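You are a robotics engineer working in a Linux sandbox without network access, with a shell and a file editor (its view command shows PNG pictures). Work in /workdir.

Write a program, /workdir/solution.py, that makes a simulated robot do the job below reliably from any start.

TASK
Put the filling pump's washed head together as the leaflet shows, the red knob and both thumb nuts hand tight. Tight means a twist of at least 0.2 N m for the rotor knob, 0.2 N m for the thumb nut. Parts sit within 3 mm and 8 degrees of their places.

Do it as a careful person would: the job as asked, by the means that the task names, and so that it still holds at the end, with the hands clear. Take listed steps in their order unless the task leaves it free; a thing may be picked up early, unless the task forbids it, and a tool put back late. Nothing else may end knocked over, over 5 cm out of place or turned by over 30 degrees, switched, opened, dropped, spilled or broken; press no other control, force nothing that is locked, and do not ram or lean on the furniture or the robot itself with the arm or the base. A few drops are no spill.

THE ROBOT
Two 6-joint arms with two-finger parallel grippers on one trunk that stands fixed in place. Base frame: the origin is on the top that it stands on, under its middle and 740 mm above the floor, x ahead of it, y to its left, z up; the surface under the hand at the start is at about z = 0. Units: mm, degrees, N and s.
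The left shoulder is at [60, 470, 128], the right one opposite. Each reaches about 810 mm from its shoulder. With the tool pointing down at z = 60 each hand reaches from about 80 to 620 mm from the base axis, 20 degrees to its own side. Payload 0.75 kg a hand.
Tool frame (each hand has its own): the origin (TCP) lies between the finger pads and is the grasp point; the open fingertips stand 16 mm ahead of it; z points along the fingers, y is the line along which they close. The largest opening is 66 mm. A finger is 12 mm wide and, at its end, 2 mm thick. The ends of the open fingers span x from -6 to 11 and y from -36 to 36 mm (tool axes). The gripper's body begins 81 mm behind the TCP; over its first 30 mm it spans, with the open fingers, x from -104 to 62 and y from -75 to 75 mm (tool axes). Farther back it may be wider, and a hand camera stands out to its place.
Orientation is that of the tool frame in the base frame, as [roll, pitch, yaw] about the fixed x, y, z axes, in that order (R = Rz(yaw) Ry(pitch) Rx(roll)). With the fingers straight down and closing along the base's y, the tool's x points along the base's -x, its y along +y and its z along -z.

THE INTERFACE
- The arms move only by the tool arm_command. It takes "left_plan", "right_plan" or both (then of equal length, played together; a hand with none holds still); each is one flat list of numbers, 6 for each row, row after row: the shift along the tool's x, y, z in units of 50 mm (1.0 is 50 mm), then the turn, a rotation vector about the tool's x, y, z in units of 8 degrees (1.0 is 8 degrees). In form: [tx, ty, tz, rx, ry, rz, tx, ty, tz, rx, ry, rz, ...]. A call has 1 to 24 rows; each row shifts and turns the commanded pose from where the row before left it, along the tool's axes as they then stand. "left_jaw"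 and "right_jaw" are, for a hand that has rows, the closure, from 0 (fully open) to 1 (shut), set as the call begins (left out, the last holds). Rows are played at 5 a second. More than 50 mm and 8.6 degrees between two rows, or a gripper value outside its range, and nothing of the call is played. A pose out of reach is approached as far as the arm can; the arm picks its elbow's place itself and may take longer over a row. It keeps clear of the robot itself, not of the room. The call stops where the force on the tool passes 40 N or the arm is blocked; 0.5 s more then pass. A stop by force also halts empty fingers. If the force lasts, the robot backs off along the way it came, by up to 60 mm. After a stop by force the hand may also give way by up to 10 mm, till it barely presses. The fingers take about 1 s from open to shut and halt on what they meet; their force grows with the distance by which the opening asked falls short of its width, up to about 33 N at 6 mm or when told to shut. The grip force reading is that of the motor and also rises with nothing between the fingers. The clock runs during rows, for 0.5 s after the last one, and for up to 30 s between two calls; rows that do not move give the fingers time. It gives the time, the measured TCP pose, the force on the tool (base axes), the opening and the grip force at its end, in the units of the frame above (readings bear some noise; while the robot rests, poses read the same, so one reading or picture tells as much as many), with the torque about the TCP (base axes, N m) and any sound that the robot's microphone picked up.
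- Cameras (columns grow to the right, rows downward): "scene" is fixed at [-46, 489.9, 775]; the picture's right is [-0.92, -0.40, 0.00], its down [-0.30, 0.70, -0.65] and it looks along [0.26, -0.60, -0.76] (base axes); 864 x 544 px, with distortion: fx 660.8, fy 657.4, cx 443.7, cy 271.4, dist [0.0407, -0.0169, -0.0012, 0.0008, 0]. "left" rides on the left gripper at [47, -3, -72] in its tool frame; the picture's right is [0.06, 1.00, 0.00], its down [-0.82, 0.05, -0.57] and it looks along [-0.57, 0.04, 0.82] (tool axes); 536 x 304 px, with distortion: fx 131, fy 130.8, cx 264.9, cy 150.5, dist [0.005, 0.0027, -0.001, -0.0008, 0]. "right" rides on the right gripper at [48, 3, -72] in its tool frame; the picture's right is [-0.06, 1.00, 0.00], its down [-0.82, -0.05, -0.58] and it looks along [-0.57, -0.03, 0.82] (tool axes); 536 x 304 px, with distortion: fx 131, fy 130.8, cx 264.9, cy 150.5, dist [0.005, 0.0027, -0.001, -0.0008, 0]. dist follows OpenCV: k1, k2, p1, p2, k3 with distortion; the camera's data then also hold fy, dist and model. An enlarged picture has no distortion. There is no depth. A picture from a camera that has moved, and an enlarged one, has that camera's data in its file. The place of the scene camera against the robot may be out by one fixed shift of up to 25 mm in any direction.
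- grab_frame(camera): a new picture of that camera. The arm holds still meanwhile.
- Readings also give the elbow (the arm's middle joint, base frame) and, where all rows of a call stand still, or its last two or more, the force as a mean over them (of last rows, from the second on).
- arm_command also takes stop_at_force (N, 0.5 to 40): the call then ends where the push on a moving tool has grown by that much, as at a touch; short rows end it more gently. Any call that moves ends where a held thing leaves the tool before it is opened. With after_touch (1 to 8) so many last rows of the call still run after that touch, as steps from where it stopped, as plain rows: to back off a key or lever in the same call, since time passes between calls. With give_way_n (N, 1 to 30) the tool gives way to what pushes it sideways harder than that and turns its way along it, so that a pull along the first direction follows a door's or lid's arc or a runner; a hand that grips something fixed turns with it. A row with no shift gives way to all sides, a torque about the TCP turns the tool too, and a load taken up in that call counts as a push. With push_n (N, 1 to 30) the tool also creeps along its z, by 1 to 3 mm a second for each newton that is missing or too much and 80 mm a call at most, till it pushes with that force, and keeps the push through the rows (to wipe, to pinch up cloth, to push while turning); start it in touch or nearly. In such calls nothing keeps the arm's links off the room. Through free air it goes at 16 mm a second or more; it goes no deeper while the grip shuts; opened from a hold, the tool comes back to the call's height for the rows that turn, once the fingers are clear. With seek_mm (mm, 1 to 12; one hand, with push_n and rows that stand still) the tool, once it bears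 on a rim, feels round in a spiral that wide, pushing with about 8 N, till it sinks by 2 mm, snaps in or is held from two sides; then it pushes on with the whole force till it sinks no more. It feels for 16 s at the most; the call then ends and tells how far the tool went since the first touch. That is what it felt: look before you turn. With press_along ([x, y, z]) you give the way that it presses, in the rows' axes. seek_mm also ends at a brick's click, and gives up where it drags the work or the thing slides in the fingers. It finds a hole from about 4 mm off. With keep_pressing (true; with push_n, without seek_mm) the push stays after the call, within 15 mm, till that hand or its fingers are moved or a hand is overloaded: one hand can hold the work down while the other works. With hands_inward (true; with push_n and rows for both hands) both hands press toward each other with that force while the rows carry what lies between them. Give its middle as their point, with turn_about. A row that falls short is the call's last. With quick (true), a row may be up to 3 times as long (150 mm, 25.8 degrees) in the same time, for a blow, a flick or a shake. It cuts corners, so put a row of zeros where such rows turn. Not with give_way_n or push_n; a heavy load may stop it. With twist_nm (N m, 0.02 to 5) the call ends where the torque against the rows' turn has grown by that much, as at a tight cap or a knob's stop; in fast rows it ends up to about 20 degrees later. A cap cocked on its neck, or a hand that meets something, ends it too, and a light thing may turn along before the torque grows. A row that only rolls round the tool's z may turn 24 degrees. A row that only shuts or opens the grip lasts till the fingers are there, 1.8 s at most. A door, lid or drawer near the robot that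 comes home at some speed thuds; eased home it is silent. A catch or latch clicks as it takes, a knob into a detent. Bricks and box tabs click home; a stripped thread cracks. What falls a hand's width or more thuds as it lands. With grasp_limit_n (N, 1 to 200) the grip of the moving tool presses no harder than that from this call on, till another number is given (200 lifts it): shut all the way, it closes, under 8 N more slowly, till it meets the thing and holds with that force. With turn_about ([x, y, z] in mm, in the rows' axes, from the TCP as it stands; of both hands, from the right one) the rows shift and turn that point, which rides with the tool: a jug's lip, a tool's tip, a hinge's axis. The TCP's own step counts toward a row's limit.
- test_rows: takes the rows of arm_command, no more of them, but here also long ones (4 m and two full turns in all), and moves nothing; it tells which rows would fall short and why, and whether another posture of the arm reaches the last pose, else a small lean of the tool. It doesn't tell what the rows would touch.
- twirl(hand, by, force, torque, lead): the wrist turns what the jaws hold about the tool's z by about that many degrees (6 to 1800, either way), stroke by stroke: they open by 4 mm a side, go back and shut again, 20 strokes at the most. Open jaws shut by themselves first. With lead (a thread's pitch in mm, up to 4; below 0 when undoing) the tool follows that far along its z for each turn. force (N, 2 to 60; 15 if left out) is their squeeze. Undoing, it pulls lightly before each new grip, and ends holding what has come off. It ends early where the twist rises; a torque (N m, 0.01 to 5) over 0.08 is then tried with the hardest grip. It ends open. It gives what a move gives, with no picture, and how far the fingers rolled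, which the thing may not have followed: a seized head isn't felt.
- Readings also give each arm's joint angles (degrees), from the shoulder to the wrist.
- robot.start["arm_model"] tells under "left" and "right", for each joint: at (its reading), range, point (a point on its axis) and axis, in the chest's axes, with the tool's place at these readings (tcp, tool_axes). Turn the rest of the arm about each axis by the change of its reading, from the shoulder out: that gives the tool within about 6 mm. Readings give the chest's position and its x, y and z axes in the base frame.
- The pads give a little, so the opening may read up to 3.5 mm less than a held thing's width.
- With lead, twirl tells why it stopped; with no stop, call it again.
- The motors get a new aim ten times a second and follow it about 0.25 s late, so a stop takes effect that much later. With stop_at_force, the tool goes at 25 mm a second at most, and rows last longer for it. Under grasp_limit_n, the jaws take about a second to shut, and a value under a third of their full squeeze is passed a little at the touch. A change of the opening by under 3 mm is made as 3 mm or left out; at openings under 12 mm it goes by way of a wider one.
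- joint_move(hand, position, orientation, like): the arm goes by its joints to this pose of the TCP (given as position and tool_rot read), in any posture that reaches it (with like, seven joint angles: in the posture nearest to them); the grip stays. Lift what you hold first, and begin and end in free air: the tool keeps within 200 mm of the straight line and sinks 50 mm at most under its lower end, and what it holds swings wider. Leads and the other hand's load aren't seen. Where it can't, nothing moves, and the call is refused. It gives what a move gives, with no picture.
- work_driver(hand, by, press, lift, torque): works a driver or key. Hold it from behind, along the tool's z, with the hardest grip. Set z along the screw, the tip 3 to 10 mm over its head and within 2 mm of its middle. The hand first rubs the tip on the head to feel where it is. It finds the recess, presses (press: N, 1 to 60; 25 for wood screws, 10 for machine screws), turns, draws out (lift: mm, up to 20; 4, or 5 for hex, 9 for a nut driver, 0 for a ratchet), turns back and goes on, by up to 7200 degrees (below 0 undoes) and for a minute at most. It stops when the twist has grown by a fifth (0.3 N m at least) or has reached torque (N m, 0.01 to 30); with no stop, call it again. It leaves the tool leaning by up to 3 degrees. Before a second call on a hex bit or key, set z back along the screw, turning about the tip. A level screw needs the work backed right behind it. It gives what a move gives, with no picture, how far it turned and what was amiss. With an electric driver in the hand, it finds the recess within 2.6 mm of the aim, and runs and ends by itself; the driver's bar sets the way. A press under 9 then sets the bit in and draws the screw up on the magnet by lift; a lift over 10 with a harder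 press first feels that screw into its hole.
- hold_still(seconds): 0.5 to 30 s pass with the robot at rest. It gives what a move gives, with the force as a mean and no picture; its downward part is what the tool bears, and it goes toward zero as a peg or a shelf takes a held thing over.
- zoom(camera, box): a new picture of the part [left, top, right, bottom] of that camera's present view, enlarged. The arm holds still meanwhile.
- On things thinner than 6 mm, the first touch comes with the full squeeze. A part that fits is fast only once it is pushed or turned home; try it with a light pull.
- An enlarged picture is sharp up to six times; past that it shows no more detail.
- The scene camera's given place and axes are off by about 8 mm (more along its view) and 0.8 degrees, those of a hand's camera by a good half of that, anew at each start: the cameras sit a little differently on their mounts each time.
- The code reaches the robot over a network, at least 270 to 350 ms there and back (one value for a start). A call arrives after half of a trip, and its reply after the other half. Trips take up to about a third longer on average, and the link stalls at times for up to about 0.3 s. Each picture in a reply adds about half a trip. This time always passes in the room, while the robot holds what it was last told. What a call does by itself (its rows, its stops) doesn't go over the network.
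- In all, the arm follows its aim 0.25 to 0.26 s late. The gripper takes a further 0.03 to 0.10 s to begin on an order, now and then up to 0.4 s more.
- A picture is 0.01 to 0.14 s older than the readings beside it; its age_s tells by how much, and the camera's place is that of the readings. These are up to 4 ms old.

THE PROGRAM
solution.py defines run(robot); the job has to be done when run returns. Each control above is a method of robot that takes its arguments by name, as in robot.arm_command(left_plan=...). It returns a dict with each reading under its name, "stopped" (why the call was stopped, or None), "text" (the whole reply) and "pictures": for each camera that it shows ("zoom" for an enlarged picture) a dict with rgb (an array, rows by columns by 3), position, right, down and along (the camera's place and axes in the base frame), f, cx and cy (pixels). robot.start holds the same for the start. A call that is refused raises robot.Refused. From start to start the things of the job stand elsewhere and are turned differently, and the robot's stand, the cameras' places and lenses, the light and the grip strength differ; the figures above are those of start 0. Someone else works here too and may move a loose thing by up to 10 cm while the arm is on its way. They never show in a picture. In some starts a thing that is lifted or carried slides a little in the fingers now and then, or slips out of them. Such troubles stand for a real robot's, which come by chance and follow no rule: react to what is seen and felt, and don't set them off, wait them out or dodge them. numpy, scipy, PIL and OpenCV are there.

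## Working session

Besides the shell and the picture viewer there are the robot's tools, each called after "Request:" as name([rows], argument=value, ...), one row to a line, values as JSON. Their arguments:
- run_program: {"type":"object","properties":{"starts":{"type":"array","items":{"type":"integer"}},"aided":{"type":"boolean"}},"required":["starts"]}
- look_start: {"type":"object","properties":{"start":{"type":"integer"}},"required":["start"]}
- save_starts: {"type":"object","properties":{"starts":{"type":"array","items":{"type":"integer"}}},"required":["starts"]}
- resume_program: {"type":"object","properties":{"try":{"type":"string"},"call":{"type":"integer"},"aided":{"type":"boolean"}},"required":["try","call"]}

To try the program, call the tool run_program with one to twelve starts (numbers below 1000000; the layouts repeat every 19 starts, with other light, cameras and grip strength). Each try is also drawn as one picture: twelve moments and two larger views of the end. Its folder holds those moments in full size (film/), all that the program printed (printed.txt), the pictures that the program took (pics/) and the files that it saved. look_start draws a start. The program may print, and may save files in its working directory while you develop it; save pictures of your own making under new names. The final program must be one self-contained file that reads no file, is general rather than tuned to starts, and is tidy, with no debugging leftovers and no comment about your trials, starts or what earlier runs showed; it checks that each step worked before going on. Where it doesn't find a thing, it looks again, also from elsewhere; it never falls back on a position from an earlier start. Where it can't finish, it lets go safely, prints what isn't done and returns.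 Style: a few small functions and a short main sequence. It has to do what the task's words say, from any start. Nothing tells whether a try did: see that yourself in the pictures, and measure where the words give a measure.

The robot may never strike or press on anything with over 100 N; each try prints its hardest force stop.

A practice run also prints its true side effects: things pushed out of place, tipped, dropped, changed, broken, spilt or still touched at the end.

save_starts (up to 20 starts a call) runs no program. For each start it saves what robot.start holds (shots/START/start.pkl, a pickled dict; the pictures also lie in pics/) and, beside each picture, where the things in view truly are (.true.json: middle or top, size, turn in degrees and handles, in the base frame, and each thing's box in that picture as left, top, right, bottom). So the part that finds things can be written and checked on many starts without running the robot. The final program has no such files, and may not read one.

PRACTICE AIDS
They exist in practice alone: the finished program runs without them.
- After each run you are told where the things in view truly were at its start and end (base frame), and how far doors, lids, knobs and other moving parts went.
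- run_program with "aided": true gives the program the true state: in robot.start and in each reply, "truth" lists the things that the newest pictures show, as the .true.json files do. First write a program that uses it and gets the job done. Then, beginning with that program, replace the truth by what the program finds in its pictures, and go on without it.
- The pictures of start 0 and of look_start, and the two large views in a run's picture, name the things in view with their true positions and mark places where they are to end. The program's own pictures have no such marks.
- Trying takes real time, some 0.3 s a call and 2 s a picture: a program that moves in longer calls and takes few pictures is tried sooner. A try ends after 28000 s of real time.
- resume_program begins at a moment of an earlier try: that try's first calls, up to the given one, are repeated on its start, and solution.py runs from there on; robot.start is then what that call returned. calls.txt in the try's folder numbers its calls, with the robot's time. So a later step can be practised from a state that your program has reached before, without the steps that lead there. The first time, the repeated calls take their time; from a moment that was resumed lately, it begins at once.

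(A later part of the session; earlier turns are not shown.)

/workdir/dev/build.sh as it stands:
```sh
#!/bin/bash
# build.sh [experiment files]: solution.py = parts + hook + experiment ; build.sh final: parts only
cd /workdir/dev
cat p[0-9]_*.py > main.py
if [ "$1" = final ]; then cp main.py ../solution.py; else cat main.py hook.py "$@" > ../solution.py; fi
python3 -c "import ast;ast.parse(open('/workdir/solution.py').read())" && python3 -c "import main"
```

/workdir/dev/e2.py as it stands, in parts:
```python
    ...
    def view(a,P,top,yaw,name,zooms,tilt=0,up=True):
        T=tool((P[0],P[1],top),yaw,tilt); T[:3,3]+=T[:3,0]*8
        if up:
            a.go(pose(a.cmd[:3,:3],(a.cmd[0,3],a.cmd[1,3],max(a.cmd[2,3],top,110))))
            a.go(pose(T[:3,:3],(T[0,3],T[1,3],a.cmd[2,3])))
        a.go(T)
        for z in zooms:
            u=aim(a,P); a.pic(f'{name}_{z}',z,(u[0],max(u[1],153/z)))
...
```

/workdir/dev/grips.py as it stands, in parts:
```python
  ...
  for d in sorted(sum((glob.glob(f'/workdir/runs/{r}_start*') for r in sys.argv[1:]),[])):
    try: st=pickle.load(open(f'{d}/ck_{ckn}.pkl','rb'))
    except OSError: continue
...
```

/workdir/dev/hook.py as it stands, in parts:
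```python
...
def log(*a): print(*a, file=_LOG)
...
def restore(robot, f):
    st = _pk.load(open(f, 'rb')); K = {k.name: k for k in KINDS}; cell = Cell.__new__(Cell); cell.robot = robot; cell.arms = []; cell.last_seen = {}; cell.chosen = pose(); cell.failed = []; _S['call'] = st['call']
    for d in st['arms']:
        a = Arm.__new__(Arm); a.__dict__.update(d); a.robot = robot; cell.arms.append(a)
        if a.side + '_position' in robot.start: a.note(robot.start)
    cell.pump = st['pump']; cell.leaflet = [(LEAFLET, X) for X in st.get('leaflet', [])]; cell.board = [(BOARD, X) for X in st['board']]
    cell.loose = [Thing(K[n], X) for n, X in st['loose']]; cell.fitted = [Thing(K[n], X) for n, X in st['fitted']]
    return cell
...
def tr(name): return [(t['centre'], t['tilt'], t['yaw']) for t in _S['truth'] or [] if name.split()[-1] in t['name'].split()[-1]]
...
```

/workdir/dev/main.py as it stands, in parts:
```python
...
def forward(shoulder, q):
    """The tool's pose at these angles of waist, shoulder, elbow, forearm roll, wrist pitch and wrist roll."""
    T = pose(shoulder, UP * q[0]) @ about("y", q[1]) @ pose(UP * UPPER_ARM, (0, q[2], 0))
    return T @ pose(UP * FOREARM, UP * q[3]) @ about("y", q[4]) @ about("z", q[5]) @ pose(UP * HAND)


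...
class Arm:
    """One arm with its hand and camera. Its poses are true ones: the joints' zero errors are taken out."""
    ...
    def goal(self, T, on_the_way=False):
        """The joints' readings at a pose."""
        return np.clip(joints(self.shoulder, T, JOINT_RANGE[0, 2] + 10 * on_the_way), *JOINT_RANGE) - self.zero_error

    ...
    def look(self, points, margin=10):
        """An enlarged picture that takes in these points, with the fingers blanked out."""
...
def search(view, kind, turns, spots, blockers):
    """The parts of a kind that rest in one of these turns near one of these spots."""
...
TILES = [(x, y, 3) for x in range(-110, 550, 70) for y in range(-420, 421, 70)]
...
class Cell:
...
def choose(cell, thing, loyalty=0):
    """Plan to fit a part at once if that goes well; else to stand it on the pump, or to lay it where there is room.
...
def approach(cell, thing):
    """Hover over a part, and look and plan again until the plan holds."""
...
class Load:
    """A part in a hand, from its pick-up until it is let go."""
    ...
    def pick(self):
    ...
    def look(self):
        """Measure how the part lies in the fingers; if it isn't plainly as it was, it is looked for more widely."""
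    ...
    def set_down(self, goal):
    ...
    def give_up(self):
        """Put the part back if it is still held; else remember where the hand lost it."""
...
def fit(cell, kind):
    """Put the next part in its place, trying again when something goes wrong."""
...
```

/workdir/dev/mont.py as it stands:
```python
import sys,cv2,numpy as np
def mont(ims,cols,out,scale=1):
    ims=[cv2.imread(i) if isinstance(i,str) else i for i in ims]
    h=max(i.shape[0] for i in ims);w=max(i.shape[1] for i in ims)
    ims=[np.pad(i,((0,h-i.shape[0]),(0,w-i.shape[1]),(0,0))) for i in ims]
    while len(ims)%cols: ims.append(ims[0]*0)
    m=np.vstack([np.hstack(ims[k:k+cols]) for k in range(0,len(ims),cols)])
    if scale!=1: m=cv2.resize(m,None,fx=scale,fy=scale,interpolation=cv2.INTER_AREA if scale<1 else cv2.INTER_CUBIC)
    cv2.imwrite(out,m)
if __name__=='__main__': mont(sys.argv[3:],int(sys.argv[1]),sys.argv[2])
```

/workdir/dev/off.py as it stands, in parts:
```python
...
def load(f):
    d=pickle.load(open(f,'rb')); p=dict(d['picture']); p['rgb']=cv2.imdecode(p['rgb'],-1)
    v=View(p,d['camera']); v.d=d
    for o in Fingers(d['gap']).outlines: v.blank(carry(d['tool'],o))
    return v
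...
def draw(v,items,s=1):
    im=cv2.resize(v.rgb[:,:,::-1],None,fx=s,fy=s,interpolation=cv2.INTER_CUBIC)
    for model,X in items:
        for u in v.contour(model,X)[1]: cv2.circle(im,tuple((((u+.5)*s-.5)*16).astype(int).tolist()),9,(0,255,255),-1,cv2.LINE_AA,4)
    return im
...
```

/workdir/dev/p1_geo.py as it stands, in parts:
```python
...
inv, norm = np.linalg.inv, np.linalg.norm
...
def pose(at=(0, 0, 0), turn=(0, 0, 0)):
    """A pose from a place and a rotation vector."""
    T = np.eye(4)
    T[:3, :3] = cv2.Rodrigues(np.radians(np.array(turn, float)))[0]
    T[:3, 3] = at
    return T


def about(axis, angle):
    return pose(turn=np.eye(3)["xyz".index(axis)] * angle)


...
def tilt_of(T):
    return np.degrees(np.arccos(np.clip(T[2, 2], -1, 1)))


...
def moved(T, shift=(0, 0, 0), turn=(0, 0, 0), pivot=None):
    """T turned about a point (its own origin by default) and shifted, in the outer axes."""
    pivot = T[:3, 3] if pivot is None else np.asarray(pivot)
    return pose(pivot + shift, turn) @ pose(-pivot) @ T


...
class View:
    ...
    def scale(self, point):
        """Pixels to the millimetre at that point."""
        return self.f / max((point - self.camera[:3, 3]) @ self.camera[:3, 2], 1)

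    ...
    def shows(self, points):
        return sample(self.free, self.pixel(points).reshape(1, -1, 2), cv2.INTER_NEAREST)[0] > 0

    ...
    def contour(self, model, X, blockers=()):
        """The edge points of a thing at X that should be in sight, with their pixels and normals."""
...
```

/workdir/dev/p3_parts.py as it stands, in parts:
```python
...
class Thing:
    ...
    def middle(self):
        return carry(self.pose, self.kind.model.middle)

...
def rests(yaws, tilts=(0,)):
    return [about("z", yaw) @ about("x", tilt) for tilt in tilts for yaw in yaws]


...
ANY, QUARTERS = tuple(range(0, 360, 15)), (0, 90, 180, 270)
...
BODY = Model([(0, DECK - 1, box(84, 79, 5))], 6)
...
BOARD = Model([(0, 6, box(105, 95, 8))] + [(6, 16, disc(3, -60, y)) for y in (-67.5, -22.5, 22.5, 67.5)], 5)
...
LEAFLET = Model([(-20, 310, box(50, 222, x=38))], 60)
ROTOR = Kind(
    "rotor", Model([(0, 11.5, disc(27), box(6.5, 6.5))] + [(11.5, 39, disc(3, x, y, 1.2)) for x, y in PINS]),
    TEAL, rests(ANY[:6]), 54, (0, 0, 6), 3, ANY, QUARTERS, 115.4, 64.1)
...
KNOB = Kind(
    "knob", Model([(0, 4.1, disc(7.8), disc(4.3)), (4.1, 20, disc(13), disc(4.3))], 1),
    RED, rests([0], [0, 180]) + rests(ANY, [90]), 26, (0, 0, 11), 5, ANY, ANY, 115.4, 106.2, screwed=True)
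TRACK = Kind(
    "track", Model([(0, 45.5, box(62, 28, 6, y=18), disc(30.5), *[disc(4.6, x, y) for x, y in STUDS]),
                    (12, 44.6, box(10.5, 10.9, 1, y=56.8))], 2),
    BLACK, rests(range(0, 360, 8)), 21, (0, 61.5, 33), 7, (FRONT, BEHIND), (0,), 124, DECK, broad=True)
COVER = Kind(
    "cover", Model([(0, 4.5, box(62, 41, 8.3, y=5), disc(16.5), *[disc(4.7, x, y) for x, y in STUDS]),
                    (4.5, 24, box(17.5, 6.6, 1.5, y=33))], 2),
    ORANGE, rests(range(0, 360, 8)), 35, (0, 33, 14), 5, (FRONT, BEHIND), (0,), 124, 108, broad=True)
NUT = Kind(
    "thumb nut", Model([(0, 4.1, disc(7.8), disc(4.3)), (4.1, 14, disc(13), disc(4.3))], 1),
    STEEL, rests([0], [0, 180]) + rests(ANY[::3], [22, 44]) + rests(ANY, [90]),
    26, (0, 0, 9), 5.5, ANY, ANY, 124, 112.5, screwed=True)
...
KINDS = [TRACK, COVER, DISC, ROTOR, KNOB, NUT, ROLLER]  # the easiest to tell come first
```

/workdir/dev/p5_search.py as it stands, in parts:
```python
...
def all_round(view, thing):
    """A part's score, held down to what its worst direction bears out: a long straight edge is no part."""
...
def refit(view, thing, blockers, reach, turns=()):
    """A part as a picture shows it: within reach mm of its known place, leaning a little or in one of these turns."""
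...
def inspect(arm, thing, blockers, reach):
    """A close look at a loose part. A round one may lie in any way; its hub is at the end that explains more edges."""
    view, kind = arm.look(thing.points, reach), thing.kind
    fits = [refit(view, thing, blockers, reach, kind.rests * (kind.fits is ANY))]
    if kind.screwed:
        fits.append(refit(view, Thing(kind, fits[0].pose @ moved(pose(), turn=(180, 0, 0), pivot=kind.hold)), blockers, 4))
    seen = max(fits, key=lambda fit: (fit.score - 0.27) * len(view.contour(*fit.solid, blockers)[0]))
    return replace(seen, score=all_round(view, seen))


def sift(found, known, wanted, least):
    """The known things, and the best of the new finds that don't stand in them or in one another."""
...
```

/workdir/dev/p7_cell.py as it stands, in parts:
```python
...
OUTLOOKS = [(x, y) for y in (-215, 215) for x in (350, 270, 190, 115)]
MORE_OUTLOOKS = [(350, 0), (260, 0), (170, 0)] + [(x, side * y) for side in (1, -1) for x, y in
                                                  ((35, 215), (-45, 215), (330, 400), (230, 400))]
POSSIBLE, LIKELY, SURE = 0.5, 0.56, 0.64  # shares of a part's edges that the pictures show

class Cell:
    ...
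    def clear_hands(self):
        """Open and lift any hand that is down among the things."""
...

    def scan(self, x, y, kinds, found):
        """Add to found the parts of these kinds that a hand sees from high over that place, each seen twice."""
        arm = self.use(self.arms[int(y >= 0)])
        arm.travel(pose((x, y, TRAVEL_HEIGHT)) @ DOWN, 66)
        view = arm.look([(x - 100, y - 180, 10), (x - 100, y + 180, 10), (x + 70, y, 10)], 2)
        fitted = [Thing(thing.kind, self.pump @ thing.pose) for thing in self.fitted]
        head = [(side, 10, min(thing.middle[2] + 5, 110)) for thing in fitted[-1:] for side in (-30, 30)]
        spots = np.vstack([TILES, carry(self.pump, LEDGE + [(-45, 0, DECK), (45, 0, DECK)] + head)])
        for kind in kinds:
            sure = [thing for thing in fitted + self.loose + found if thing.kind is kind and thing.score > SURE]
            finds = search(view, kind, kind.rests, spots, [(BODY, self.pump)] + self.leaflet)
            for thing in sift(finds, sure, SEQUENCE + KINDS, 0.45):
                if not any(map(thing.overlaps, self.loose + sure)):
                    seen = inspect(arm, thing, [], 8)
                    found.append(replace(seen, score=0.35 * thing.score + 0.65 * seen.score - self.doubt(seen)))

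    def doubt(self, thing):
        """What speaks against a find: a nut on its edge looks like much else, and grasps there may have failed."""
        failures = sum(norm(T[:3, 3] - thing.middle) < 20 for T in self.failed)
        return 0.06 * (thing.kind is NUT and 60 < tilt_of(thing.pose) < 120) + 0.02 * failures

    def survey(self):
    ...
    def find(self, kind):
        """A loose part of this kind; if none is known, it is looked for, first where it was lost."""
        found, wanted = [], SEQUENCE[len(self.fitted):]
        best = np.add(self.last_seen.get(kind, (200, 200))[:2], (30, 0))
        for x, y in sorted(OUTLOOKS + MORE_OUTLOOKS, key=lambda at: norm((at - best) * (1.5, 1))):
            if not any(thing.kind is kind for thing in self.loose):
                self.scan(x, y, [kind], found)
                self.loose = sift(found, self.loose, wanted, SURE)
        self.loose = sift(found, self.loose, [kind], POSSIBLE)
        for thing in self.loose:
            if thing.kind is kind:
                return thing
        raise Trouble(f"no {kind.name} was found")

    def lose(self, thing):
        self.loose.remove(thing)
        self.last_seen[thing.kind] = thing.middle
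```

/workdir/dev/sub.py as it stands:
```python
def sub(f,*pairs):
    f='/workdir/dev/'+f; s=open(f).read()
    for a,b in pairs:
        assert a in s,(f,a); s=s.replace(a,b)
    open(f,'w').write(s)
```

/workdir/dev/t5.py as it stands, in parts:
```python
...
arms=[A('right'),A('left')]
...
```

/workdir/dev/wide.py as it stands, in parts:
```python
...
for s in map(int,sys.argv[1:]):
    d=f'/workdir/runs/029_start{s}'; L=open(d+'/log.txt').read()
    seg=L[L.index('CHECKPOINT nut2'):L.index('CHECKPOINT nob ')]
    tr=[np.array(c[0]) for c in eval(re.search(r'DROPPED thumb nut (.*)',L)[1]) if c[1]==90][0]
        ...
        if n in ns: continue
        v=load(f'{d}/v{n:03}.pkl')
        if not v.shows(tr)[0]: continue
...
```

```bash
cd /workdir/dev; cat > lean.py <<'E'
from off import *
import re
def leaning(kind,tilts,step):
    return [pose(turn=lean*S[:3,0])@T for S in rests(range(0,360,step)) for lean in tilts for T in kind.rests]
s,ckn,kind,end={'t':(6,'ack2',TRACK,'CHECKPOINT ver '),'c':(1,'ver2',COVER,'real')}[sys.argv[1]]
d=f'/workdir/runs/029_start{s}'; L=open(d+'/log.txt').read()
seg=L[L.index('CHECKPOINT '+ckn):L.rindex(end)]
c=eval(re.search(r'DROPPED %s (.*)'%kind.name,L)[1])[0]; tr=np.array(c[0]); print(c)
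st=pickle.load(open(d+f'/ck_{ckn}.pkl','rb')); pump=st['pump']; leaf=[(LEAFLET,X) for X in st['leaflet']]
n0=max(int(n) for n in re.findall(r'    v(\d+) ',L[:L.index('CHECKPOINT '+ckn)])); ims=[]
for n in range(n0+1,n0+14):
    v=load(f'{d}/v{n:03}.pkl')
    if not v.shows(tr)[0] or v.scale(tr)>2.5 or len(ims)>3: continue
    spots=np.array([p for p in TILES if norm(np.subtract(p,tr)[:2])<75])
    for tilts,step in (((30,),45),((20,38),45),((20,38),30)):
        t=time.time(); fs=sorted(search(v,kind,leaning(kind,tilts,step),spots,[(BODY,pump)]+leaf),key=lambda f:-f.score)
        print(n,tilts,step,len(spots),round(time.time()-t),[(round(float(f.score),2),round(tilt_of(f.pose)),round(norm(f.middle-tr))) for f in fs[:3]])
    ims.append(draw(v,[f.solid for f in fs[:1]]))
cv2.imwrite(f'/tmp/l{sys.argv[1]}.png',np.hstack((ims+ims)[:3]))
E
export OMP_NUM_THREADS=1; python3 lean.py t > /tmp/w1 2>&1 & python3 lean.py c > /tmp/w2 2>&1; wait; cat /tmp/w1 /tmp/w2; python3 -c "
import cv2,numpy as np
cv2.imwrite('/tmp/a.png',np.vstack([cv2.imread('/tmp/lt.png'),cv2.imread('/tmp/lc.png')]))"
```

```text
([261.0, -127.0, 60.0], 36, 124.0)
225 (30,) 45 3 2 [(0.71, 36, 2), (0.4, 36, 20), (0.29, 34, 33)]
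225 (20, 38) 45 3 4 [(0.72, 36, 1), (0.32, 35, 33), (0.28, 39, 6)]
225 (20, 38) 30 3 6 [(0.29, 35, 30), (0.28, 39, 6), (0.24, 36, 5)]
226 (30,) 45 3 2 [(0.31, 30, 20), (0.3, 27, 29), (0.28, 31, 7)]
226 (20, 38) 45 3 5 [(0.36, 22, 25), (0.36, 26, 11), (0.27, 23, 50)]
226 (20, 38) 30 3 8 [(0.47, 34, 2), (0.29, 24, 15), (0.29, 37, 17)]
227 (30,) 45 3 2 [(0.21, 29, 51), (0.18, 27, 82)]
227 (20, 38) 45 3 3 [(0.24, 17, 65), (0.22, 19, 80), (0.21, 22, 69)]
227 (20, 38) 30 3 4 [(0.26, 18, 62), (0.25, 24, 76), (0.21, 19, 68)]
229 (30,) 45 3 2 [(0.3, 32, 27), (0.28, 31, 28), (0.24, 31, 58)]
229 (20, 38) 45 3 3 [(0.24, 38, 97), (0.22, 36, 94), (0.2, 18, 58)]
229 (20, 38) 30 3 5 [(0.23, 39, 44), (0.23, 38, 56), (0.23, 19, 26)]
([184.0, -89.0, 49.0], 31, -83.0)
101 (30,) 45 3 2 [(0.72, 31, 2), (0.25, 30, 7), (0.24, 32, 42)]
101 (20, 38) 45 3 4 [(0.25, 37, 3), (0.23, 34, 42), (0.23, 12, 30)]
101 (20, 38) 30 3 5 [(0.25, 37, 3), (0.24, 37, 2), (0.23, 13, 30)]
102 (30,) 45 3 2 [(0.66, 31, 3), (0.27, 26, 7), (0.24, 24, 16)]
102 (20, 38) 45 3 4 [(0.66, 31, 2), (0.65, 31, 2), (0.4, 24, 2)]
102 (20, 38) 30 3 6 [(0.66, 31, 2), (0.65, 31, 2), (0.43, 32, 4)]
103 (30,) 45 3 3 [(0.81, 31, 2), (0.81, 31, 2), (0.8, 31, 2)]
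103 (20, 38) 45 3 6 [(0.81, 31, 2), (0.81, 31, 2), (0.81, 31, 2)]
103 (20, 38) 30 3 8 [(0.81, 31, 2), (0.81, 31, 2), (0.81, 31, 2)]
105 (30,) 45 3 2 [(0.3, 28, 8), (0.27, 20, 46), (0.19, 28, 12)]
105 (20, 38) 45 3 3 [(0.17, 18, 35), (0.16, 15, 32), (0.15, 19, 34)]
105 (20, 38) 30 3 4 [(0.21, 13, 33), (0.18, 19, 30), (0.17, 31, 32)]
```

View /tmp/a.png

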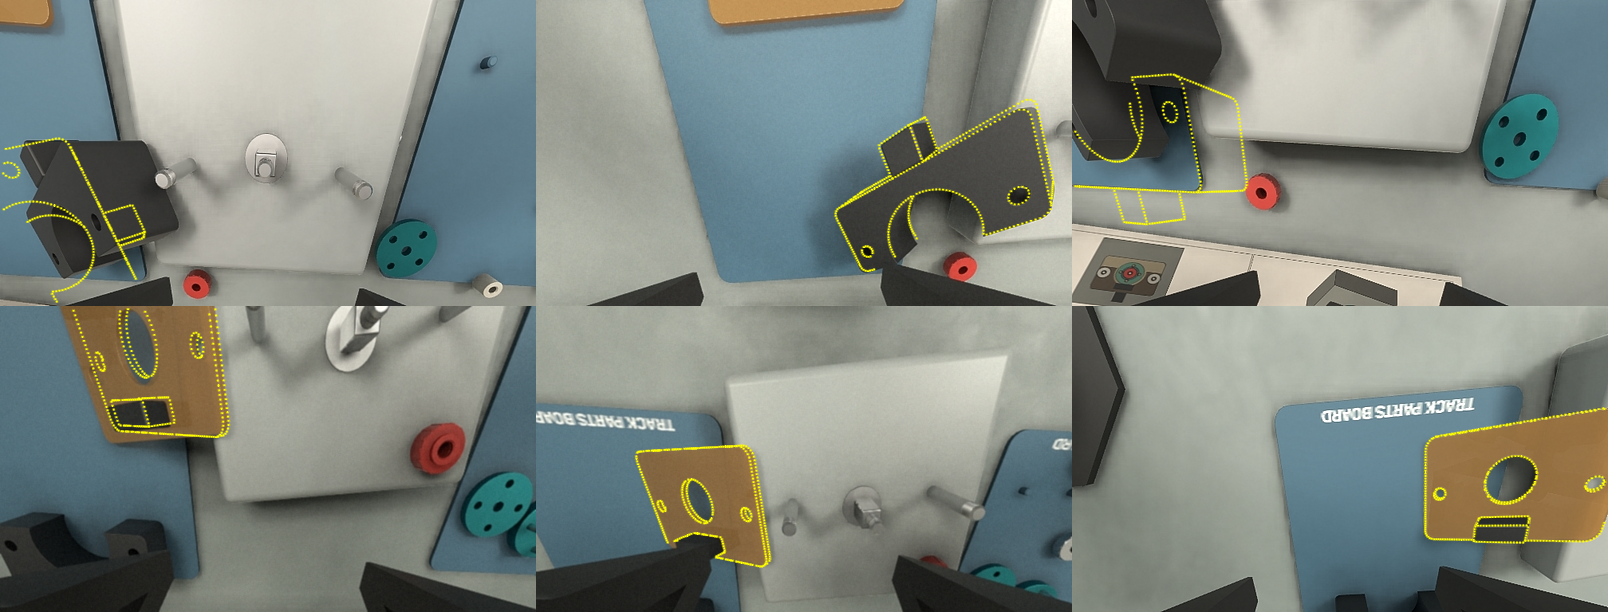

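```bash
cd /workdir/dev; python3 - <<'E'
from sub import sub
sub('p5_search.py',
('''    view, kind = arm.look(thing.points, reach), thing.kind
    fits = [refit(view, thing, blockers, reach, kind.rests * (kind.fits is ANY))]
    if kind.screwed:
        fits.append(refit(view, Thing(kind, fits[0].pose @ moved(pose(), turn=(180, 0, 0), pivot=kind.hold)), blockers, 4))
    seen = max(fits, key=lambda fit: (fit.score - 0.27) * len(view.contour(*fit.solid, blockers)[0]))
    return replace(seen, score=all_round(view, seen))
''','''    view, kind = arm.look(thing.points, reach), thing.kind
    fits = [refit(view, thing, blockers, reach, kind.rests * (kind.fits is ANY))]
    if kind.screwed:
        flipped = fits[0].pose @ moved(pose(), turn=(180, 0, 0), pivot=kind.hold)
        fits.append(refit(view, Thing(kind, flipped), blockers, 4))
    seen = max(fits, key=lambda fit: (fit.score - 0.27) * len(view.contour(*fit.solid, blockers)[0]))
    return replace(seen, score=max(all_round(view, fit) for fit in fits))
'''))
sub('p7_cell.py',
('''POSSIBLE, LIKELY''','''LEANS = [pose(turn=lean * T[:3, 0]) for T in rests(ANY[::3]) for lean in (20, 34)]
POSSIBLE, LIKELY'''),
('def scan(self, x, y, kinds, found):','def scan(self, x, y, kinds, found, leaning=False):'),
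('''            finds = search(view, kind, kind.rests, spots,''','''            turns = [lean @ T for lean in LEANS for T in kind.rests] if leaning else kind.rests
            finds = search(view, kind, turns, spots,'''),
('''                    found.append(replace(seen, score=0.35 * thing.score + 0.65 * seen.score - self.doubt(seen)))

    def doubt(self, thing):
        """What speaks against a find: a nut on its edge looks like much else, and grasps there may have failed."""
        failures = sum(norm(T[:3, 3] - thing.middle) < 20 for T in self.failed)
        return 0.06 * (thing.kind is NUT and 60 < tilt_of(thing.pose) < 120) + 0.02 * failures
''','''                    failures = sum(norm(T[:3, 3] - seen.middle) < 20 for T in self.failed)
                    found.append(replace(seen, score=0.35 * thing.score + 0.65 * seen.score - 0.02 * failures))
'''),
('SEQUENCE + KINDS, 0.45)','SEQUENCE + KINDS, 0.42)'),
('''it is looked for, first where it was lost."""''','''it is looked for, first where it was lost, then as leaning."""'''),
('''        for x, y in sorted(OUTLOOKS + MORE_OUTLOOKS, key=lambda at: norm((at - best) * (1.5, 1))):
            if not any(thing.kind is kind for thing in self.loose):
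                self.scan(x, y, [kind], found)
                self.loose = sift(found, self.loose, wanted, SURE)
        self.loose = sift(found, self.loose, [kind], POSSIBLE)
''','''        outlooks = sorted(OUTLOOKS + MORE_OUTLOOKS, key=lambda at: norm((at - best) * (1.5, 1)))
        for leaning in (False, True):
            for x, y in outlooks[:7] if leaning else outlooks:
                if not any(thing.kind is kind for thing in self.loose):
                    self.scan(x, y, [kind], found, leaning)
                    self.loose = sift(found, self.loose, wanted, SURE)
            self.loose = sift(found, self.loose, [kind], POSSIBLE)
'''),
('''        self.last_seen[thing.kind] = thing.middle
''','''        self.last_seen[thing.kind] = thing.middle
        self.failed.append(pose(thing.middle))
'''))
E
grep -h 'CHECKPOINT' ../runs/029_start{0,3,6,7,10,13,1}/log.txt | tr '\n' ';' ; echo; grep -h DROPPED ../runs/029_start{0,3,6,7,10,13,1}/log.txt | cut -c1-140
cat > e_rec.py <<'E'
def fetch(cell, kind):
    cell.failed = []
    for attempt in range(4):
        try:
            for _ in range(5):
                thing = cell.find(kind)
                load = Load(cell, thing, approach(cell, thing))
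                try:
                    load.pick()
                    if load.plan.final:
                        return load
                    load.set_down(load.plan.goal)
                except Trouble:
                    load.give_up()
                    raise
        except Trouble:
            cell.failed.append(cell.chosen); cell.clear_hands()

def experiment(robot):
    import glob
    best = None
    for f in glob.glob('/workdir/runs/029_start*/ck_*2.pkl'):
        st = _pk.load(open(f, 'rb'))
        d = sum(norm(forward(a['shoulder'], a['reading'])[:3, 3] - robot.start[a['side'] + '_position']) for a in st['arms'] if a['side'] + '_position' in robot.start)
        t = float(re.search(r'CHECKPOINT %s call \d+ t (\S+)' % f.split('ck_')[1][:-4], open(f.split('ck_')[0] + 'log.txt').read())[1])
        d += 100 * abs(t - robot.start['t'])
        if not best or d < best[0]: best = d, f
    f = best[1]; print(best)
    cell = restore(robot, f); kind = {'nut': NUT, 'nob': KNOB, 'tor': ROTOR, 'ack': TRACK, 'ver': COVER}[f[-8:-5]]
    for t in cell.loose:
        if t.kind is kind: t.kind = replace(kind)
    cell.last_seen[kind] = cell.pump[:3, 3] * [1, 1, 0] + [0, 120 if kind in (NUT, KNOB, ROTOR) else -120, 0]
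    load = fetch(cell, kind)
    cell.robot.grab_frame(camera='scene')
    log('  ', 'RECOVERED' if load else 'LOST', kind.name, tr(kind.name)); print('RECOVERED' if load else 'LOST', tr(kind.name))
E
./build.sh e_rec.py
```

```text
CHECKPOINT nut call 105 t 175.0;CHECKPOINT nut2 call 125 t 205.4;CHECKPOINT nob call 506 t 756.7;CHECKPOINT nob2 call 533 t 790.1;CHECKPOINT tor call 605 t 890.7;CHECKPOINT tor2 call 633 t 919.2;CHECKPOINT ack call 663 t 954.6;CHECKPOINT ack2 call 681 t 981.1;CHECKPOINT ver call 705 t 1014.8;CHECKPOINT ver2 call 732 t 1052.9;CHECKPOINT nut call 111 t 168.2;CHECKPOINT nut2 call 129 t 199.9;CHECKPOINT nob call 404 t 569.8;CHECKPOINT nob2 call 424 t 593.1;CHECKPOINT tor call 467 t 635.9;CHECKPOINT tor2 call 487 t 656.8;CHECKPOINT ack call 515 t 687.8;CHECKPOINT ack2 call 533 t 709.5;CHECKPOINT ver call 561 t 749.7;CHECKPOINT ver2 call 577 t 770.6;CHECKPOINT nut call 111 t 172.1;CHECKPOINT nut2 call 133 t 204.2;CHECKPOINT nob call 433 t 610.7;CHECKPOINT nob2 call 484 t 672.4;CHECKPOINT tor call 515 t 710.7;CHECKPOINT tor2 call 538 t 744.0;CHECKPOINT ack call 613 t 838.6;CHECKPOINT ack2 call 633 t 871.1;CHECKPOINT ver call 871 t 1315.5;CHECKPOINT ver2 call 895 t 1348.2;CHECKPOINT nut call 112 t 170.2;CHECKPOINT nut2 call 130 t 200.5;CHECKPOINT nob call 393 t 561.6;CHECKPOINT nob2 call 467 t 659.1;CHECKPOINT tor call 521 t 725.1;CHECKPOINT tor2 call 563 t 758.2;CHECKPOINT ack call 775 t 1012.3;CHECKPOINT ack2 call 791 t 1031.6;CHECKPOINT ver call 843 t 1119.6;CHECKPOINT ver2 call 863 t 1141.8;CHECKPOINT nut call 103 t 168.4;CHECKPOINT nut2 call 123 t 195.3;CHECKPOINT nob call 240 t 319.4;CHECKPOINT nob2 call 258 t 344.7;CHECKPOINT tor call 282 t 374.9;CHECKPOINT tor2 call 298 t 396.7;CHECKPOINT ack call 323 t 431.3;CHECKPOINT ack2 call 343 t 464.8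;CHECKPOINT ver call 367 t 499.6;CHECKPOINT ver2 call 387 t 521.8;CHECKPOINT nut call 107 t 162.9;CHECKPOINT nut2 call 127 t 194.1;CHECKPOINT nob call 426 t 613.8;CHECKPOINT nob2 call 452 t 639.3;CHECKPOINT tor call 483 t 668.4;CHECKPOINT tor2 call 515 t 694.7;CHECKPOINT ack call 542 t 725.4;CHECKPOINT ack2 call 568 t 752.7;CHECKPOINT ver call 596 t 785.7;CHECKPOINT ver2 call 628 t 809.4;CHECKPOINT nut call 106 t 172.5;CHECKPOINT nut2 call 152 t 231.3;CHECKPOINT nob call 180 t 265.1;CHECKPOINT nob2 call 204 t 291.2;CHECKPOINT tor call 314 t 432.1;CHECKPOINT tor2 call 335 t 462.7;CHECKPOINT ack call 363 t 496.1;CHECKPOINT ack2 call 391 t 533.1;CHECKPOINT ver call 458 t 617.6;CHECKPOINT ver2 call 487 t 646.4;
   DROPPED thumb nut [([208.0, 268.0, 8.0], 7, 117.0), ([262.0, 110.0, 18.0], 90, -10.0)]
   DROPPED knob [([239.0, 93.0, 18.0], 90, -107.0)]
   DROPPED rotor [([329.0, 184.0, 26.0], 0, 80.0)]
   DROPPED track [([287.0, -245.0, 29.0], 0, 175.0)]
   DROPPED cover [([143.0, -207.0, 19.0], 0, 145.0)]
   DROPPED thumb nut [([271.0, 87.0, 18.0], 90, -159.0), ([214.0, 93.0, 13.0], 0, 85.0)]
   DROPPED knob [([173.0, 50.0, 10.0], 0, 163.0)]
   DROPPED rotor [([273.0, 244.0, 26.0], 0, 81.0)]
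   DROPPED track [([397.0, -273.0, 23.0], 180, -96.0)]
   DROPPED cover [([162.0, -174.0, 19.0], 9, -5.0)]
   DROPPED thumb nut [([169.0, 266.0, 13.0], 0, -43.0), ([211.0, 93.0, 12.0], 90, 178.0)]
   DROPPED knob [([344.0, -64.0, 10.0], 0, 166.0)]
   DROPPED rotor [([311.0, 298.0, 26.0], 0, -47.0)]
   DROPPED track [([261.0, -127.0, 60.0], 36, 124.0)]
   DROPPED cover [([115.0, -181.0, 18.0], 7, 88.0)]
   DROPPED thumb nut [([113.0, 229.0, 10.0], 39, 149.0), ([250.0, 124.0, 18.0], 90, -117.0)]
   DROPPED knob [([383.0, 105.0, 12.0], 90, -130.0)]
   DROPPED rotor [([95.0, 112.0, 20.0], 180, 171.0)]
   DROPPED track [([150.0, -235.0, 34.0], 175, -17.0)]
   DROPPED cover [([194.0, -277.0, 19.0], 0, -118.0)]
   DROPPED thumb nut [([149.0, 125.0, 7.0], 180, 51.0), ([251.0, 168.0, 13.0], 0, 99.0)]
   DROPPED knob [([272.0, 99.0, 16.0], 0, -69.0)]
   DROPPED rotor [([318.0, 157.0, 26.0], 0, -76.0)]
   DROPPED track [([323.0, -204.0, 29.0], 0, 63.0)]
   DROPPED cover [([215.0, -264.0, 19.0], 0, 137.0)]
   DROPPED thumb nut [([163.0, 148.0, 18.0], 90, -145.0), ([79.0, 160.0, 13.0], 0, -169.0)]
   DROPPED knob [([78.0, 96.0, 16.0], 0, 147.0)]
   DROPPED rotor [([272.0, 193.0, 31.0], 12, 18.0)]
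   DROPPED track [([235.0, -176.0, 29.0], 0, -13.0)]
   DROPPED cover [([108.0, -235.0, 19.0], 0, -37.0)]
   DROPPED thumb nut [([211.0, 264.0, 13.0], 0, -89.0), ([137.0, 244.0, 13.0], 0, 168.0)]
   DROPPED knob [([180.0, 248.0, 18.0], 90, -48.0)]
   DROPPED rotor [([278.0, 258.0, 26.0], 0, -97.0)]
   DROPPED track [([331.0, -160.0, 29.0], 0, -90.0)]
   DROPPED cover [([184.0, -89.0, 49.0], 31, -83.0)]
```

Request:
resume_program(try="029_start0", call=125, aided=true)

```text
start 0: the program ran to its end; ended at 399 s after 127 calls; force stops 0; side effects: pump nut1 is still touched; picture: runs/030_start0/film.png
truly, at the start (base frame, mm): filling pump middle [224.0, -56.0, 62.0], turned -94.0 degrees; pump rotor middle [340.0, 197.0, 24.0], turned 84.0 degrees; pump roller middle [100.0, 205.0, 8.0], turned 92.0 degrees; pump roller middle [211.0, 192.0, 16.0], turned -113.0 degrees; pump roller middle [102.0, 125.0, 8.0], turned 98.0 degrees; pump roller middle [135.0, 90.0, 16.0], turned -170.0 degrees; rotor disc middle [332.0, 88.0, 10.0], turned 81.0 degrees; tube track middle [305.0, -282.0, 29.0], turned 176.0 degrees; pump cover middle [118.0, -265.0, 18.0], turned 144.0 degrees; rotor knob middle [211.0, 123.0, 16.0], turned -180.0 degrees; thumb nut middle [208.0, 269.0, 8.0], turned 119.0 degrees; thumb nut middle [265.0, 132.0, 13.0], turned 81.0 degrees; rotor parts board middle [225.0, 165.0, 8.0], turned -90.0 degrees; filling pump leaflet middle [521.0, -120.0, 133.0], turned -92.0 degrees; teal t-shirt middle [493.0, 378.0, 44.0], its own corners (two of the hem, then the upper outer ends) [[587.0, 386.0, 4.0], [482.0, 359.0, 2.0], [573.0, 507.0, 12.0], [562.0, 318.0, 1.0]], the middle of its top edge [383.0, 410.0, 5.0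], 12% lying open; track parts board middle [235.0, -265.0, 3.0], turned -90.0 degrees
truly, at the end (base frame, mm): filling pump middle [224.0, -56.0, 62.0], turned -94.0 degrees; pump rotor middle [340.0, 197.0, 24.0], turned 84.0 degrees; pump roller middle [100.0, 205.0, 8.0], turned 92.0 degrees; pump roller middle [210.0, 192.0, 16.0], turned -113.0 degrees; pump roller middle [102.0, 125.0, 8.0], turned 98.0 degrees; pump roller middle [134.0, 90.0, 16.0], turned -170.0 degrees; rotor disc middle [332.0, 88.0, 10.0], turned 81.0 degrees; tube track middle [305.0, -282.0, 29.0], turned 176.0 degrees; pump cover middle [118.0, -265.0, 18.0], turned 144.0 degrees; rotor knob middle [210.0, 123.0, 16.0], turned -180.0 degrees; thumb nut middle [207.0, 269.0, 8.0], turned 116.0 degrees; thumb nut middle [168.0, 6.0, 102.0], turned -118.0 degrees; rotor parts board middle [224.0, 165.0, 8.0], turned -90.0 degrees; teal t-shirt middle [493.0, 378.0, 44.0], its own corners (two of the hem, then the upper outer ends) [[587.0, 386.0, 4.0], [482.0, 359.0, 2.0], [573.0, 507.0, 12.0], [562.0, 318.0, 1.0]], the middle of its top edge [383.0, 410.0, 5.0], 12% lying open; track parts board middle [235.0, -265.0, 3.0], turned -90.0 degrees; filling pump leaflet middle [521.0, -120.0, 133.0], turned -92.0 degrees
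(np.float64(40.8762682790728), '/workdir/runs/029_start0/ck_nut2.pkl')
RECOVERED [([207.0, 269.0, 8.0], 8, 116.0), ([168.0, 6.0, 102.0], 0, -118.0)]
```

Request:
resume_program(try="029_start13", call=127, aided=true)

```text
start 13: the program ran to its end; ended at 294 s after 64 calls; force stops 0; side effects: pump nut0 is still touched; picture: runs/031_start13/film.png
truly, at the start (base frame, mm): filling pump middle [198.0, -44.0, 62.0], turned 87.0 degrees; pump rotor middle [292.0, 240.0, 24.0], turned 23.0 degrees; pump roller middle [129.0, 176.0, 16.0], turned 120.0 degrees; pump roller middle [138.0, 279.0, 8.0], turned 175.0 degrees; pump roller middle [73.0, 203.0, 16.0], turned -73.0 degrees; pump roller middle [240.0, 81.0, 16.0], turned 86.0 degrees; rotor disc middle [264.0, 148.0, 11.0], turned -129.0 degrees; tube track middle [244.0, -212.0, 29.0], turned -14.0 degrees; pump cover middle [82.0, -292.0, 19.0], turned -32.0 degrees; rotor knob middle [81.0, 104.0, 16.0], turned 156.0 degrees; thumb nut middle [167.0, 165.0, 13.0], turned -90.0 degrees; thumb nut middle [79.0, 160.0, 13.0], turned -169.0 degrees; teal t-shirt middle [443.0, 377.0, 44.0], its own corners (two of the hem, then the upper outer ends) [[537.0, 386.0, 4.0], [433.0, 358.0, 2.0], [524.0, 506.0, 12.0], [512.0, 318.0, 1.0]], the middle of its top edge [333.0, 410.0, 5.0], 12% lying open; green t-shirt middle [431.0, -494.0, 46.0], its own corners (two of the hem, then the upper outer ends) [[333.0, -451.0, 2.0], [365.0, -470.0, 1.0], [335.0, -534.0, 30.0], [335.0, -519.0, 4.0]], the middle of its top edge [490.0, -515.0, 79.0], 12% lying open; track parts board middle [181.0, -266.0, 3.0], turned -87.0 degrees; rotor parts board middle [175.0, 165.0, 8.0], turned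 -90.0 degrees
truly, at the end (base frame, mm): filling pump middle [198.0, -44.0, 62.0], turned 87.0 degrees; pump rotor middle [292.0, 240.0, 24.0], turned 23.0 degrees; pump roller middle [129.0, 176.0, 16.0], turned 119.0 degrees; pump roller middle [138.0, 279.0, 8.0], turned 175.0 degrees; pump roller middle [73.0, 203.0, 16.0], turned -73.0 degrees; pump roller middle [240.0, 81.0, 16.0], turned 86.0 degrees; rotor disc middle [264.0, 148.0, 11.0], turned -129.0 degrees; tube track middle [244.0, -212.0, 29.0], turned -14.0 degrees; pump cover middle [82.0, -292.0, 19.0], turned -32.0 degrees; rotor knob middle [81.0, 104.0, 16.0], turned 156.0 degrees; thumb nut middle [258.0, 7.0, 100.0], turned 69.0 degrees; thumb nut middle [79.0, 160.0, 13.0], turned -169.0 degrees; rotor parts board middle [175.0, 165.0, 8.0], turned -90.0 degrees; filling pump leaflet middle [462.0, -69.0, 133.0], turned -92.0 degrees; teal t-shirt middle [443.0, 377.0, 44.0], its own corners (two of the hem, then the upper outer ends) [[537.0, 386.0, 4.0], [433.0, 358.0, 2.0], [524.0, 506.0, 12.0], [512.0, 318.0, 1.0]], the middle of its top edge [333.0, 410.0, 5.0], 12% lying open; track parts board middle [181.0, -266.0, 3.0], turned -87.0 degrees
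(np.float64(30.944948974279402), '/workdir/runs/029_start13/ck_nut2.pkl')
RECOVERED [([258.0, 7.0, 100.0], 1, 69.0), ([79.0, 160.0, 13.0], 0, -169.0)]
```

Request:
resume_program(try="029_start10", call=123, aided=true)

```text
start 10: the program ran to its end; ended at 664 s after 272 calls; force stops 0; side effects: none; picture: runs/032_start10/film.png
truly, at the start (base frame, mm): filling pump middle [275.0, -50.0, 62.0], turned -90.0 degrees; pump rotor middle [330.0, 210.0, 26.0], turned -78.0 degrees; pump roller middle [373.0, 268.0, 10.0], turned -159.0 degrees; pump roller middle [265.0, 125.0, 16.0], turned -132.0 degrees; pump roller middle [210.0, 278.0, 8.0], turned 10.0 degrees; pump roller middle [304.0, 51.0, 8.0], turned 178.0 degrees; rotor disc middle [375.0, 80.0, 11.0], turned -99.0 degrees; tube track middle [365.0, -228.0, 29.0], turned 77.0 degrees; pump cover middle [210.0, -293.0, 19.0], turned 137.0 degrees; rotor knob middle [267.0, 225.0, 16.0], turned -90.0 degrees; thumb nut middle [171.0, 188.0, 13.0], turned 144.0 degrees; thumb nut middle [251.0, 168.0, 13.0], turned 99.0 degrees; rotor parts board middle [275.0, 165.0, 8.0], turned -90.0 degrees; filling pump leaflet middle [556.0, 23.0, 133.0], turned -90.0 degrees; track parts board middle [287.0, -267.0, 3.0], turned -93.0 degrees; teal t-shirt middle [543.0, 378.0, 44.0], its own corners (two of the hem, then the upper outer ends) [[637.0, 386.0, 4.0], [532.0, 359.0, 2.0], [623.0, 507.0, 12.0], [612.0, 318.0, 1.0]], the middle of its top edge [433.0, 410.0, 5.0], 12% lying open
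truly, at the end (base frame, mm): filling pump middle [275.0, -50.0, 62.0], turned -90.0 degrees; pump rotor middle [330.0, 210.0, 26.0], turned -78.0 degrees; pump roller middle [373.0, 268.0, 10.0], turned -159.0 degrees; pump roller middle [265.0, 125.0, 16.0], turned -132.0 degrees; pump roller middle [210.0, 278.0, 8.0], turned 10.0 degrees; pump roller middle [304.0, 51.0, 8.0], turned 178.0 degrees; rotor disc middle [376.0, 80.0, 11.0], turned -99.0 degrees; tube track middle [365.0, -228.0, 29.0], turned 77.0 degrees; pump cover middle [210.0, -293.0, 19.0], turned 137.0 degrees; rotor knob middle [267.0, 225.0, 16.0], turned -90.0 degrees; thumb nut middle [149.0, 125.0, 7.0], turned 51.0 degrees; thumb nut middle [251.0, 168.0, 13.0], turned 99.0 degrees; track parts board middle [287.0, -267.0, 3.0], turned -93.0 degrees; green t-shirt middle [532.0, -494.0, 46.0], its own corners (two of the hem, then the upper outer ends) [[433.0, -451.0, 2.0], [465.0, -469.0, 1.0], [435.0, -533.0, 30.0], [435.0, -519.0, 4.0]], the middle of its top edge [590.0, -515.0, 79.0], 12% lying open; teal t-shirt middle [543.0, 378.0, 44.0], its own corners (two of the hem, then the upper outer ends) [[637.0, 386.0, 4.0], [532.0, 359.0, 2.0], [623.0, 507.0, 12.0], [612.0, 318.0, 1.0]], the middle of its top edge [433.0, 410.0, 5.0], 12% lying open; rotor parts board middle [275.0, 165.0, 8.0], turned -90.0 degrees
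(np.float64(31.134650155662754), '/workdir/runs/029_start10/ck_nut2.pkl')
LOST [([149.0, 125.0, 7.0], 180, 51.0), ([251.0, 168.0, 13.0], 0, 99.0)]
```

```bash
cd /workdir; for r in 030_start0 031_start13 032_start10; do echo "## $r"; grep -E 'plan|TROUBLE|pick|LOST|RECOV|held' runs/$r/log.txt | cut -c1-150 | head -20; done; grep INSP runs/030_start0/log.txt | awk '$(NF-1)>0.45' | head -20; grep INSP runs/032_start10/log.txt | awk '$(NF-1)>0.5' | head
```

```text
## 030_start0
  plan left  50 14.8 [169.2   2.4  62.5]
  plan left  50 16.9 [169.2   2.4  62.5]
  pick [261.8 107.8  19.3] 92 truth ([262.0, 110.0, 18.0], 90, -10.0)
    held [ 1.5  0.2 -1.5] [0.9 1.6 0.2] 23.1
    held [ 0.5  0.1 -3.8] [-0.3  3.6  0.2] 23.1
  plan right  0 0.0 final
  plan right  0 -1.0 final
  pick [166.6   5.6  69.8] 2 truth ([169.0, 6.0, 69.0], 0, -117.0)
    held [-0.2  0.3  0.4] [3.1 2.2 0. ] 24.6
   RECOVERED thumb nut [([207.0, 269.0, 8.0], 8, 116.0), ([168.0, 6.0, 102.0], 0, -118.0)]
## 031_start13
  plan left  70 21.4 [259.    5.5  62.5]
  plan left  70 20.5 [259.    5.5  62.5]
  pick [166.4 147.7  16. ] 91 truth ([163.0, 148.0, 18.0], 90, -145.0)
    held [ 2.8 -0.4 -1.2] [0.2 1.3 0.1] 22.9
    held [ 3.  -0.4 -1.2] [-0.2  1.1  0.1] 22.9
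  plan right  0 0.0 final
  plan right  0 -0.7 final
  pick [258.8   6.8  67.7] 2 truth ([258.0, 9.0, 69.0], 0, 64.0)
    held [-0.4 -0.4 -0.5] [-1.8  1.5  0.2] 23.1
   RECOVERED thumb nut [([258.0, 7.0, 100.0], 1, 69.0), ([79.0, 160.0, 13.0], 0, -169.0)]
## 032_start10
  TROUBLE the thumb nut is out of reach
  TROUBLE the thumb nut is out of reach
  TROUBLE the thumb nut is out of reach
  TROUBLE the thumb nut is out of reach
   LOST thumb nut [([149.0, 125.0, 7.0], 180, 51.0), ([251.0, 168.0, 13.0], 0, 99.0)]
    INSP thumb nut [261.3 108.7  15.7] 0.52 20 -> [259.7 108.1  21.1] 0.53 91
    INSP thumb nut [258.3 110.5  16. ] 0.54 87 -> [259.7 109.6  17.3] 0.48 89
    INSP thumb nut [259.7 108.1  21.1] 0.53 91 -> [261.8 107.8  19.3] 0.57 92
    INSP thumb nut [147.9 124.6  10.1] 0.6 179 -> [146.3 128.8   3.1] 0.6 179
    INSP thumb nut [147.4 125.8   6.4] 0.75 179 -> [148.1 128.4   2.2] 0.64 178
    INSP thumb nut [146.1 126.   10.3] 0.56 27 -> [146.5 123.7   2.5] 0.69 179
    INSP thumb nut [146.1 124.8   6.3] 0.65 178 -> [147.6 123.6   2.8] 0.66 178
    INSP thumb nut [147.4 124.8   7.4] 0.71 178 -> [148.1 128.1   2. ] 0.62 178
    INSP thumb nut [147.7 124.8   9.9] 0.58 179 -> [146.5 128.8   2.8] 0.58 179
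    INSP thumb nut [146.  126.3   5.7] 0.57 5 -> [146.8 123.6   2. ] 0.67 179
    INSP thumb nut [147.4 125.3   7. ] 0.73 178 -> [148.1 128.2   2.3] 0.64 178
    INSP thumb nut [146.2 124.6   6.3] 0.64 178 -> [148.1 123.3   1.7] 0.66 177
    INSP thumb nut [147.7 124.6  10.7] 0.64 178 -> [146.4 129.1   2.3] 0.58 179
```

```bash
cd /workdir/dev; cat t6.py | head -40; cat > t11.py <<'E'
from off import *
class R:
    def test_rows(s,**k): return {'text':''}
K={k.name:k for k in KINDS}
def cell_of(f):
    st=pickle.load(open(f,'rb')); cell=Cell.__new__(Cell); cell.arms=[]; cell.last_seen={}; cell.chosen=pose(); cell.failed=[]
    for d in st['arms']:
        a=Arm.__new__(Arm); a.__dict__.update(d); a.robot=R(); cell.arms.append(a)
    cell.pump=st['pump']; cell.leaflet=[(LEAFLET,X) for X in st.get('leaflet',[])]; cell.board=[(BOARD,X) for X in st['board']]
    cell.loose=[Thing(K[n],X) for n,X in st['loose']]; cell.fitted=[Thing(K[n],X) for n,X in st['fitted']]
    return cell
if __name__=='__main__':
  cell=cell_of('/workdir/runs/029_start10/ck_nut2.pkl'); print(cell.pump[:2,3])
  for kind in (NUT,KNOB):
    for p in [(149,125,0),(149,125,-4),(250,200,6),(330,120,6),(200,230,6),(250,-200,6),(150,-200,0),(130,-50,0),(330,-10,62.5),(220,0,62.5)]:
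      for tilt in (180,90):
        X=about('x',tilt); t=Thing(kind,X); t.pose=moved(X,np.r_[np.array(p[:2])-t.middle[:2],p[2]-t.bottom]); cell.loose=[t]
        try: pl=choose(cell,t); print(kind.name,p,tilt,pl.arm.side,pl.grasp.lean,round(pl.cost,1),pl.final,pl.goal[:3,3],round(tilt_of(pl.goal)))
        except Trouble as e: print(kind.name,p,tilt,e)
E
python3 t11.py
```

```text
from t5 import *
class B(A):
    tool=pose()
    def reaches(s,T): return True
for s in map(int,sys.argv[1:]):
    pump,board,things=world(s); c=Cell.__new__(Cell); c.arms=[B('right'),B('left')]; c.pump=pump; c.board=[(BOARD,board)]; c.loose=things; c.fitted=[]; c.failed=[]; c.last_seen={}
    line=[]
    for k in SEQUENCE:
        th=[t for t in c.loose if t.kind is k][0]; txt=k.name[-3:]+'*'*bool(tilt_of(th.pose)>60)
        for i in range(4):
            try: p=choose(c,th)
            except Trouble: txt+=' FAIL'; c.loose.append(th); break
            txt+=f" {p.arm.side[0]}{'B'*bool(p.grasp.cost)}{p.grasp.lean}:{p.cost:.0f}"
            if p.final: break
            th.pose=p.goal
        c.loose.remove(th); c.fitted.append(Thing(k,c.spot(k))); line.append(txt)
    print(s,*line,sep=' | ',flush=True)
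[275.2 -48. ]
thumb nut (149, 125, 0) 180 left 140 83.0 False [114.4 129.5  13. ] 90
thumb nut (149, 125, 0) 90 left 60 19.8 False [217.7   6.5  62.5] 0
thumb nut (149, 125, -4) 180 the thumb nut is out of reach
thumb nut (149, 125, -4) 90 left 90 23.5 False [107.3  78.5  13. ] 90
thumb nut (250, 200, 6) 180 left 140 26.3 False [114.4 129.5  13. ] 90
thumb nut (250, 200, 6) 90 right 50 10.9 False [ 218.7 -103.5   62.5] 0
thumb nut (330, 120, 6) 180 left 130 45.1 False [111.1 153.1  13. ] 90
thumb nut (330, 120, 6) 90 left 90 11.4 False [114.3  79.4  13. ] 90
thumb nut (200, 230, 6) 180 left 140 26.3 False [114.4 129.5  13. ] 90
thumb nut (200, 230, 6) 90 right 40 12.0 False [ 218.7 -103.5   62.5] 0
thumb nut (250, -200, 6) 180 right 130 18.2 False [111.1 153.1  13. ] 90
thumb nut (250, -200, 6) 90 right 50 12.1 False [ 218.7 -103.5   62.5] 0
thumb nut (150, -200, 0) 180 right 140 32.8 False [111.1 153.1  13. ] 90
thumb nut (150, -200, 0) 90 right 50 17.1 False [ 218.7 -103.5   62.5] 0
thumb nut (130, -50, 0) 180 the thumb nut is out of reach
thumb nut (130, -50, 0) 90 right 70 23.4 False [ 218.7 -103.5   62.5] 0
thumb nut (330, -10, 62.5) 180 right 140 38.0 False [111.1 153.1  13. ] 90
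thumb nut (330, -10, 62.5) 90 right 60 17.2 False [ 218.7 -103.5   62.5] 0
thumb nut (220, 0, 62.5) 180 left 140 69.5 False [114.4 129.5  13. ] 90
thumb nut (220, 0, 62.5) 90 right 60 17.0 False [ 218.7 -103.5   62.5] 0
knob (149, 125, 0) 180 left 140 31.0 False [116.2 127.2  13. ] 90
knob (149, 125, 0) 90 left 60 11.9 False [331.7   7.4  62.5] 0
knob (149, 125, -4) 180 left 140 75.1 False [116.2 127.2  13. ] 90
knob (149, 125, -4) 90 left 70 22.9 False [331.7   7.4  62.5] 0
knob (250, 200, 6) 180 left 140 21.0 False [116.2 127.2  13. ] 90
knob (250, 200, 6) 90 right 50 10.9 False [ 218.7 -103.5   62.5] 0
knob (330, 120, 6) 180 left 130 23.7 False [111.6 150.1  13. ] 90
knob (330, 120, 6) 90 left 70 16.6 False [331.7   7.4  62.5] 0
knob (200, 230, 6) 180 left 140 21.1 False [116.2 127.2  13. ] 90
knob (200, 230, 6) 90 left 50 11.6 False [332.2 -47.6  62.5] 0
knob (250, -200, 6) 180 right 130 17.1 False [111.6 150.1  13. ] 90
knob (250, -200, 6) 90 right 50 12.1 False [ 218.7 -103.5   62.5] 0
knob (150, -200, 0) 180 right 130 24.8 False [111.6 150.1  13. ] 90
knob (150, -200, 0) 90 right 60 12.6 False [ 218.7 -103.5   62.5] 0
knob (130, -50, 0) 180 the knob is out of reach
knob (130, -50, 0) 90 right 70 17.9 False [ 218.7 -103.5   62.5] 0
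knob (330, -10, 62.5) 180 right 110 29.9 False [111.4 100.1  13. ] 90
knob (330, -10, 62.5) 90 right 50 11.7 False [ 218.7 -103.5   62.5] 0
knob (220, 0, 62.5) 180 right 140 57.1 False [116.3 152.2  13. ] 90
knob (220, 0, 62.5) 90 left 70 13.7 False [331.7   7.4  62.5] 0
```

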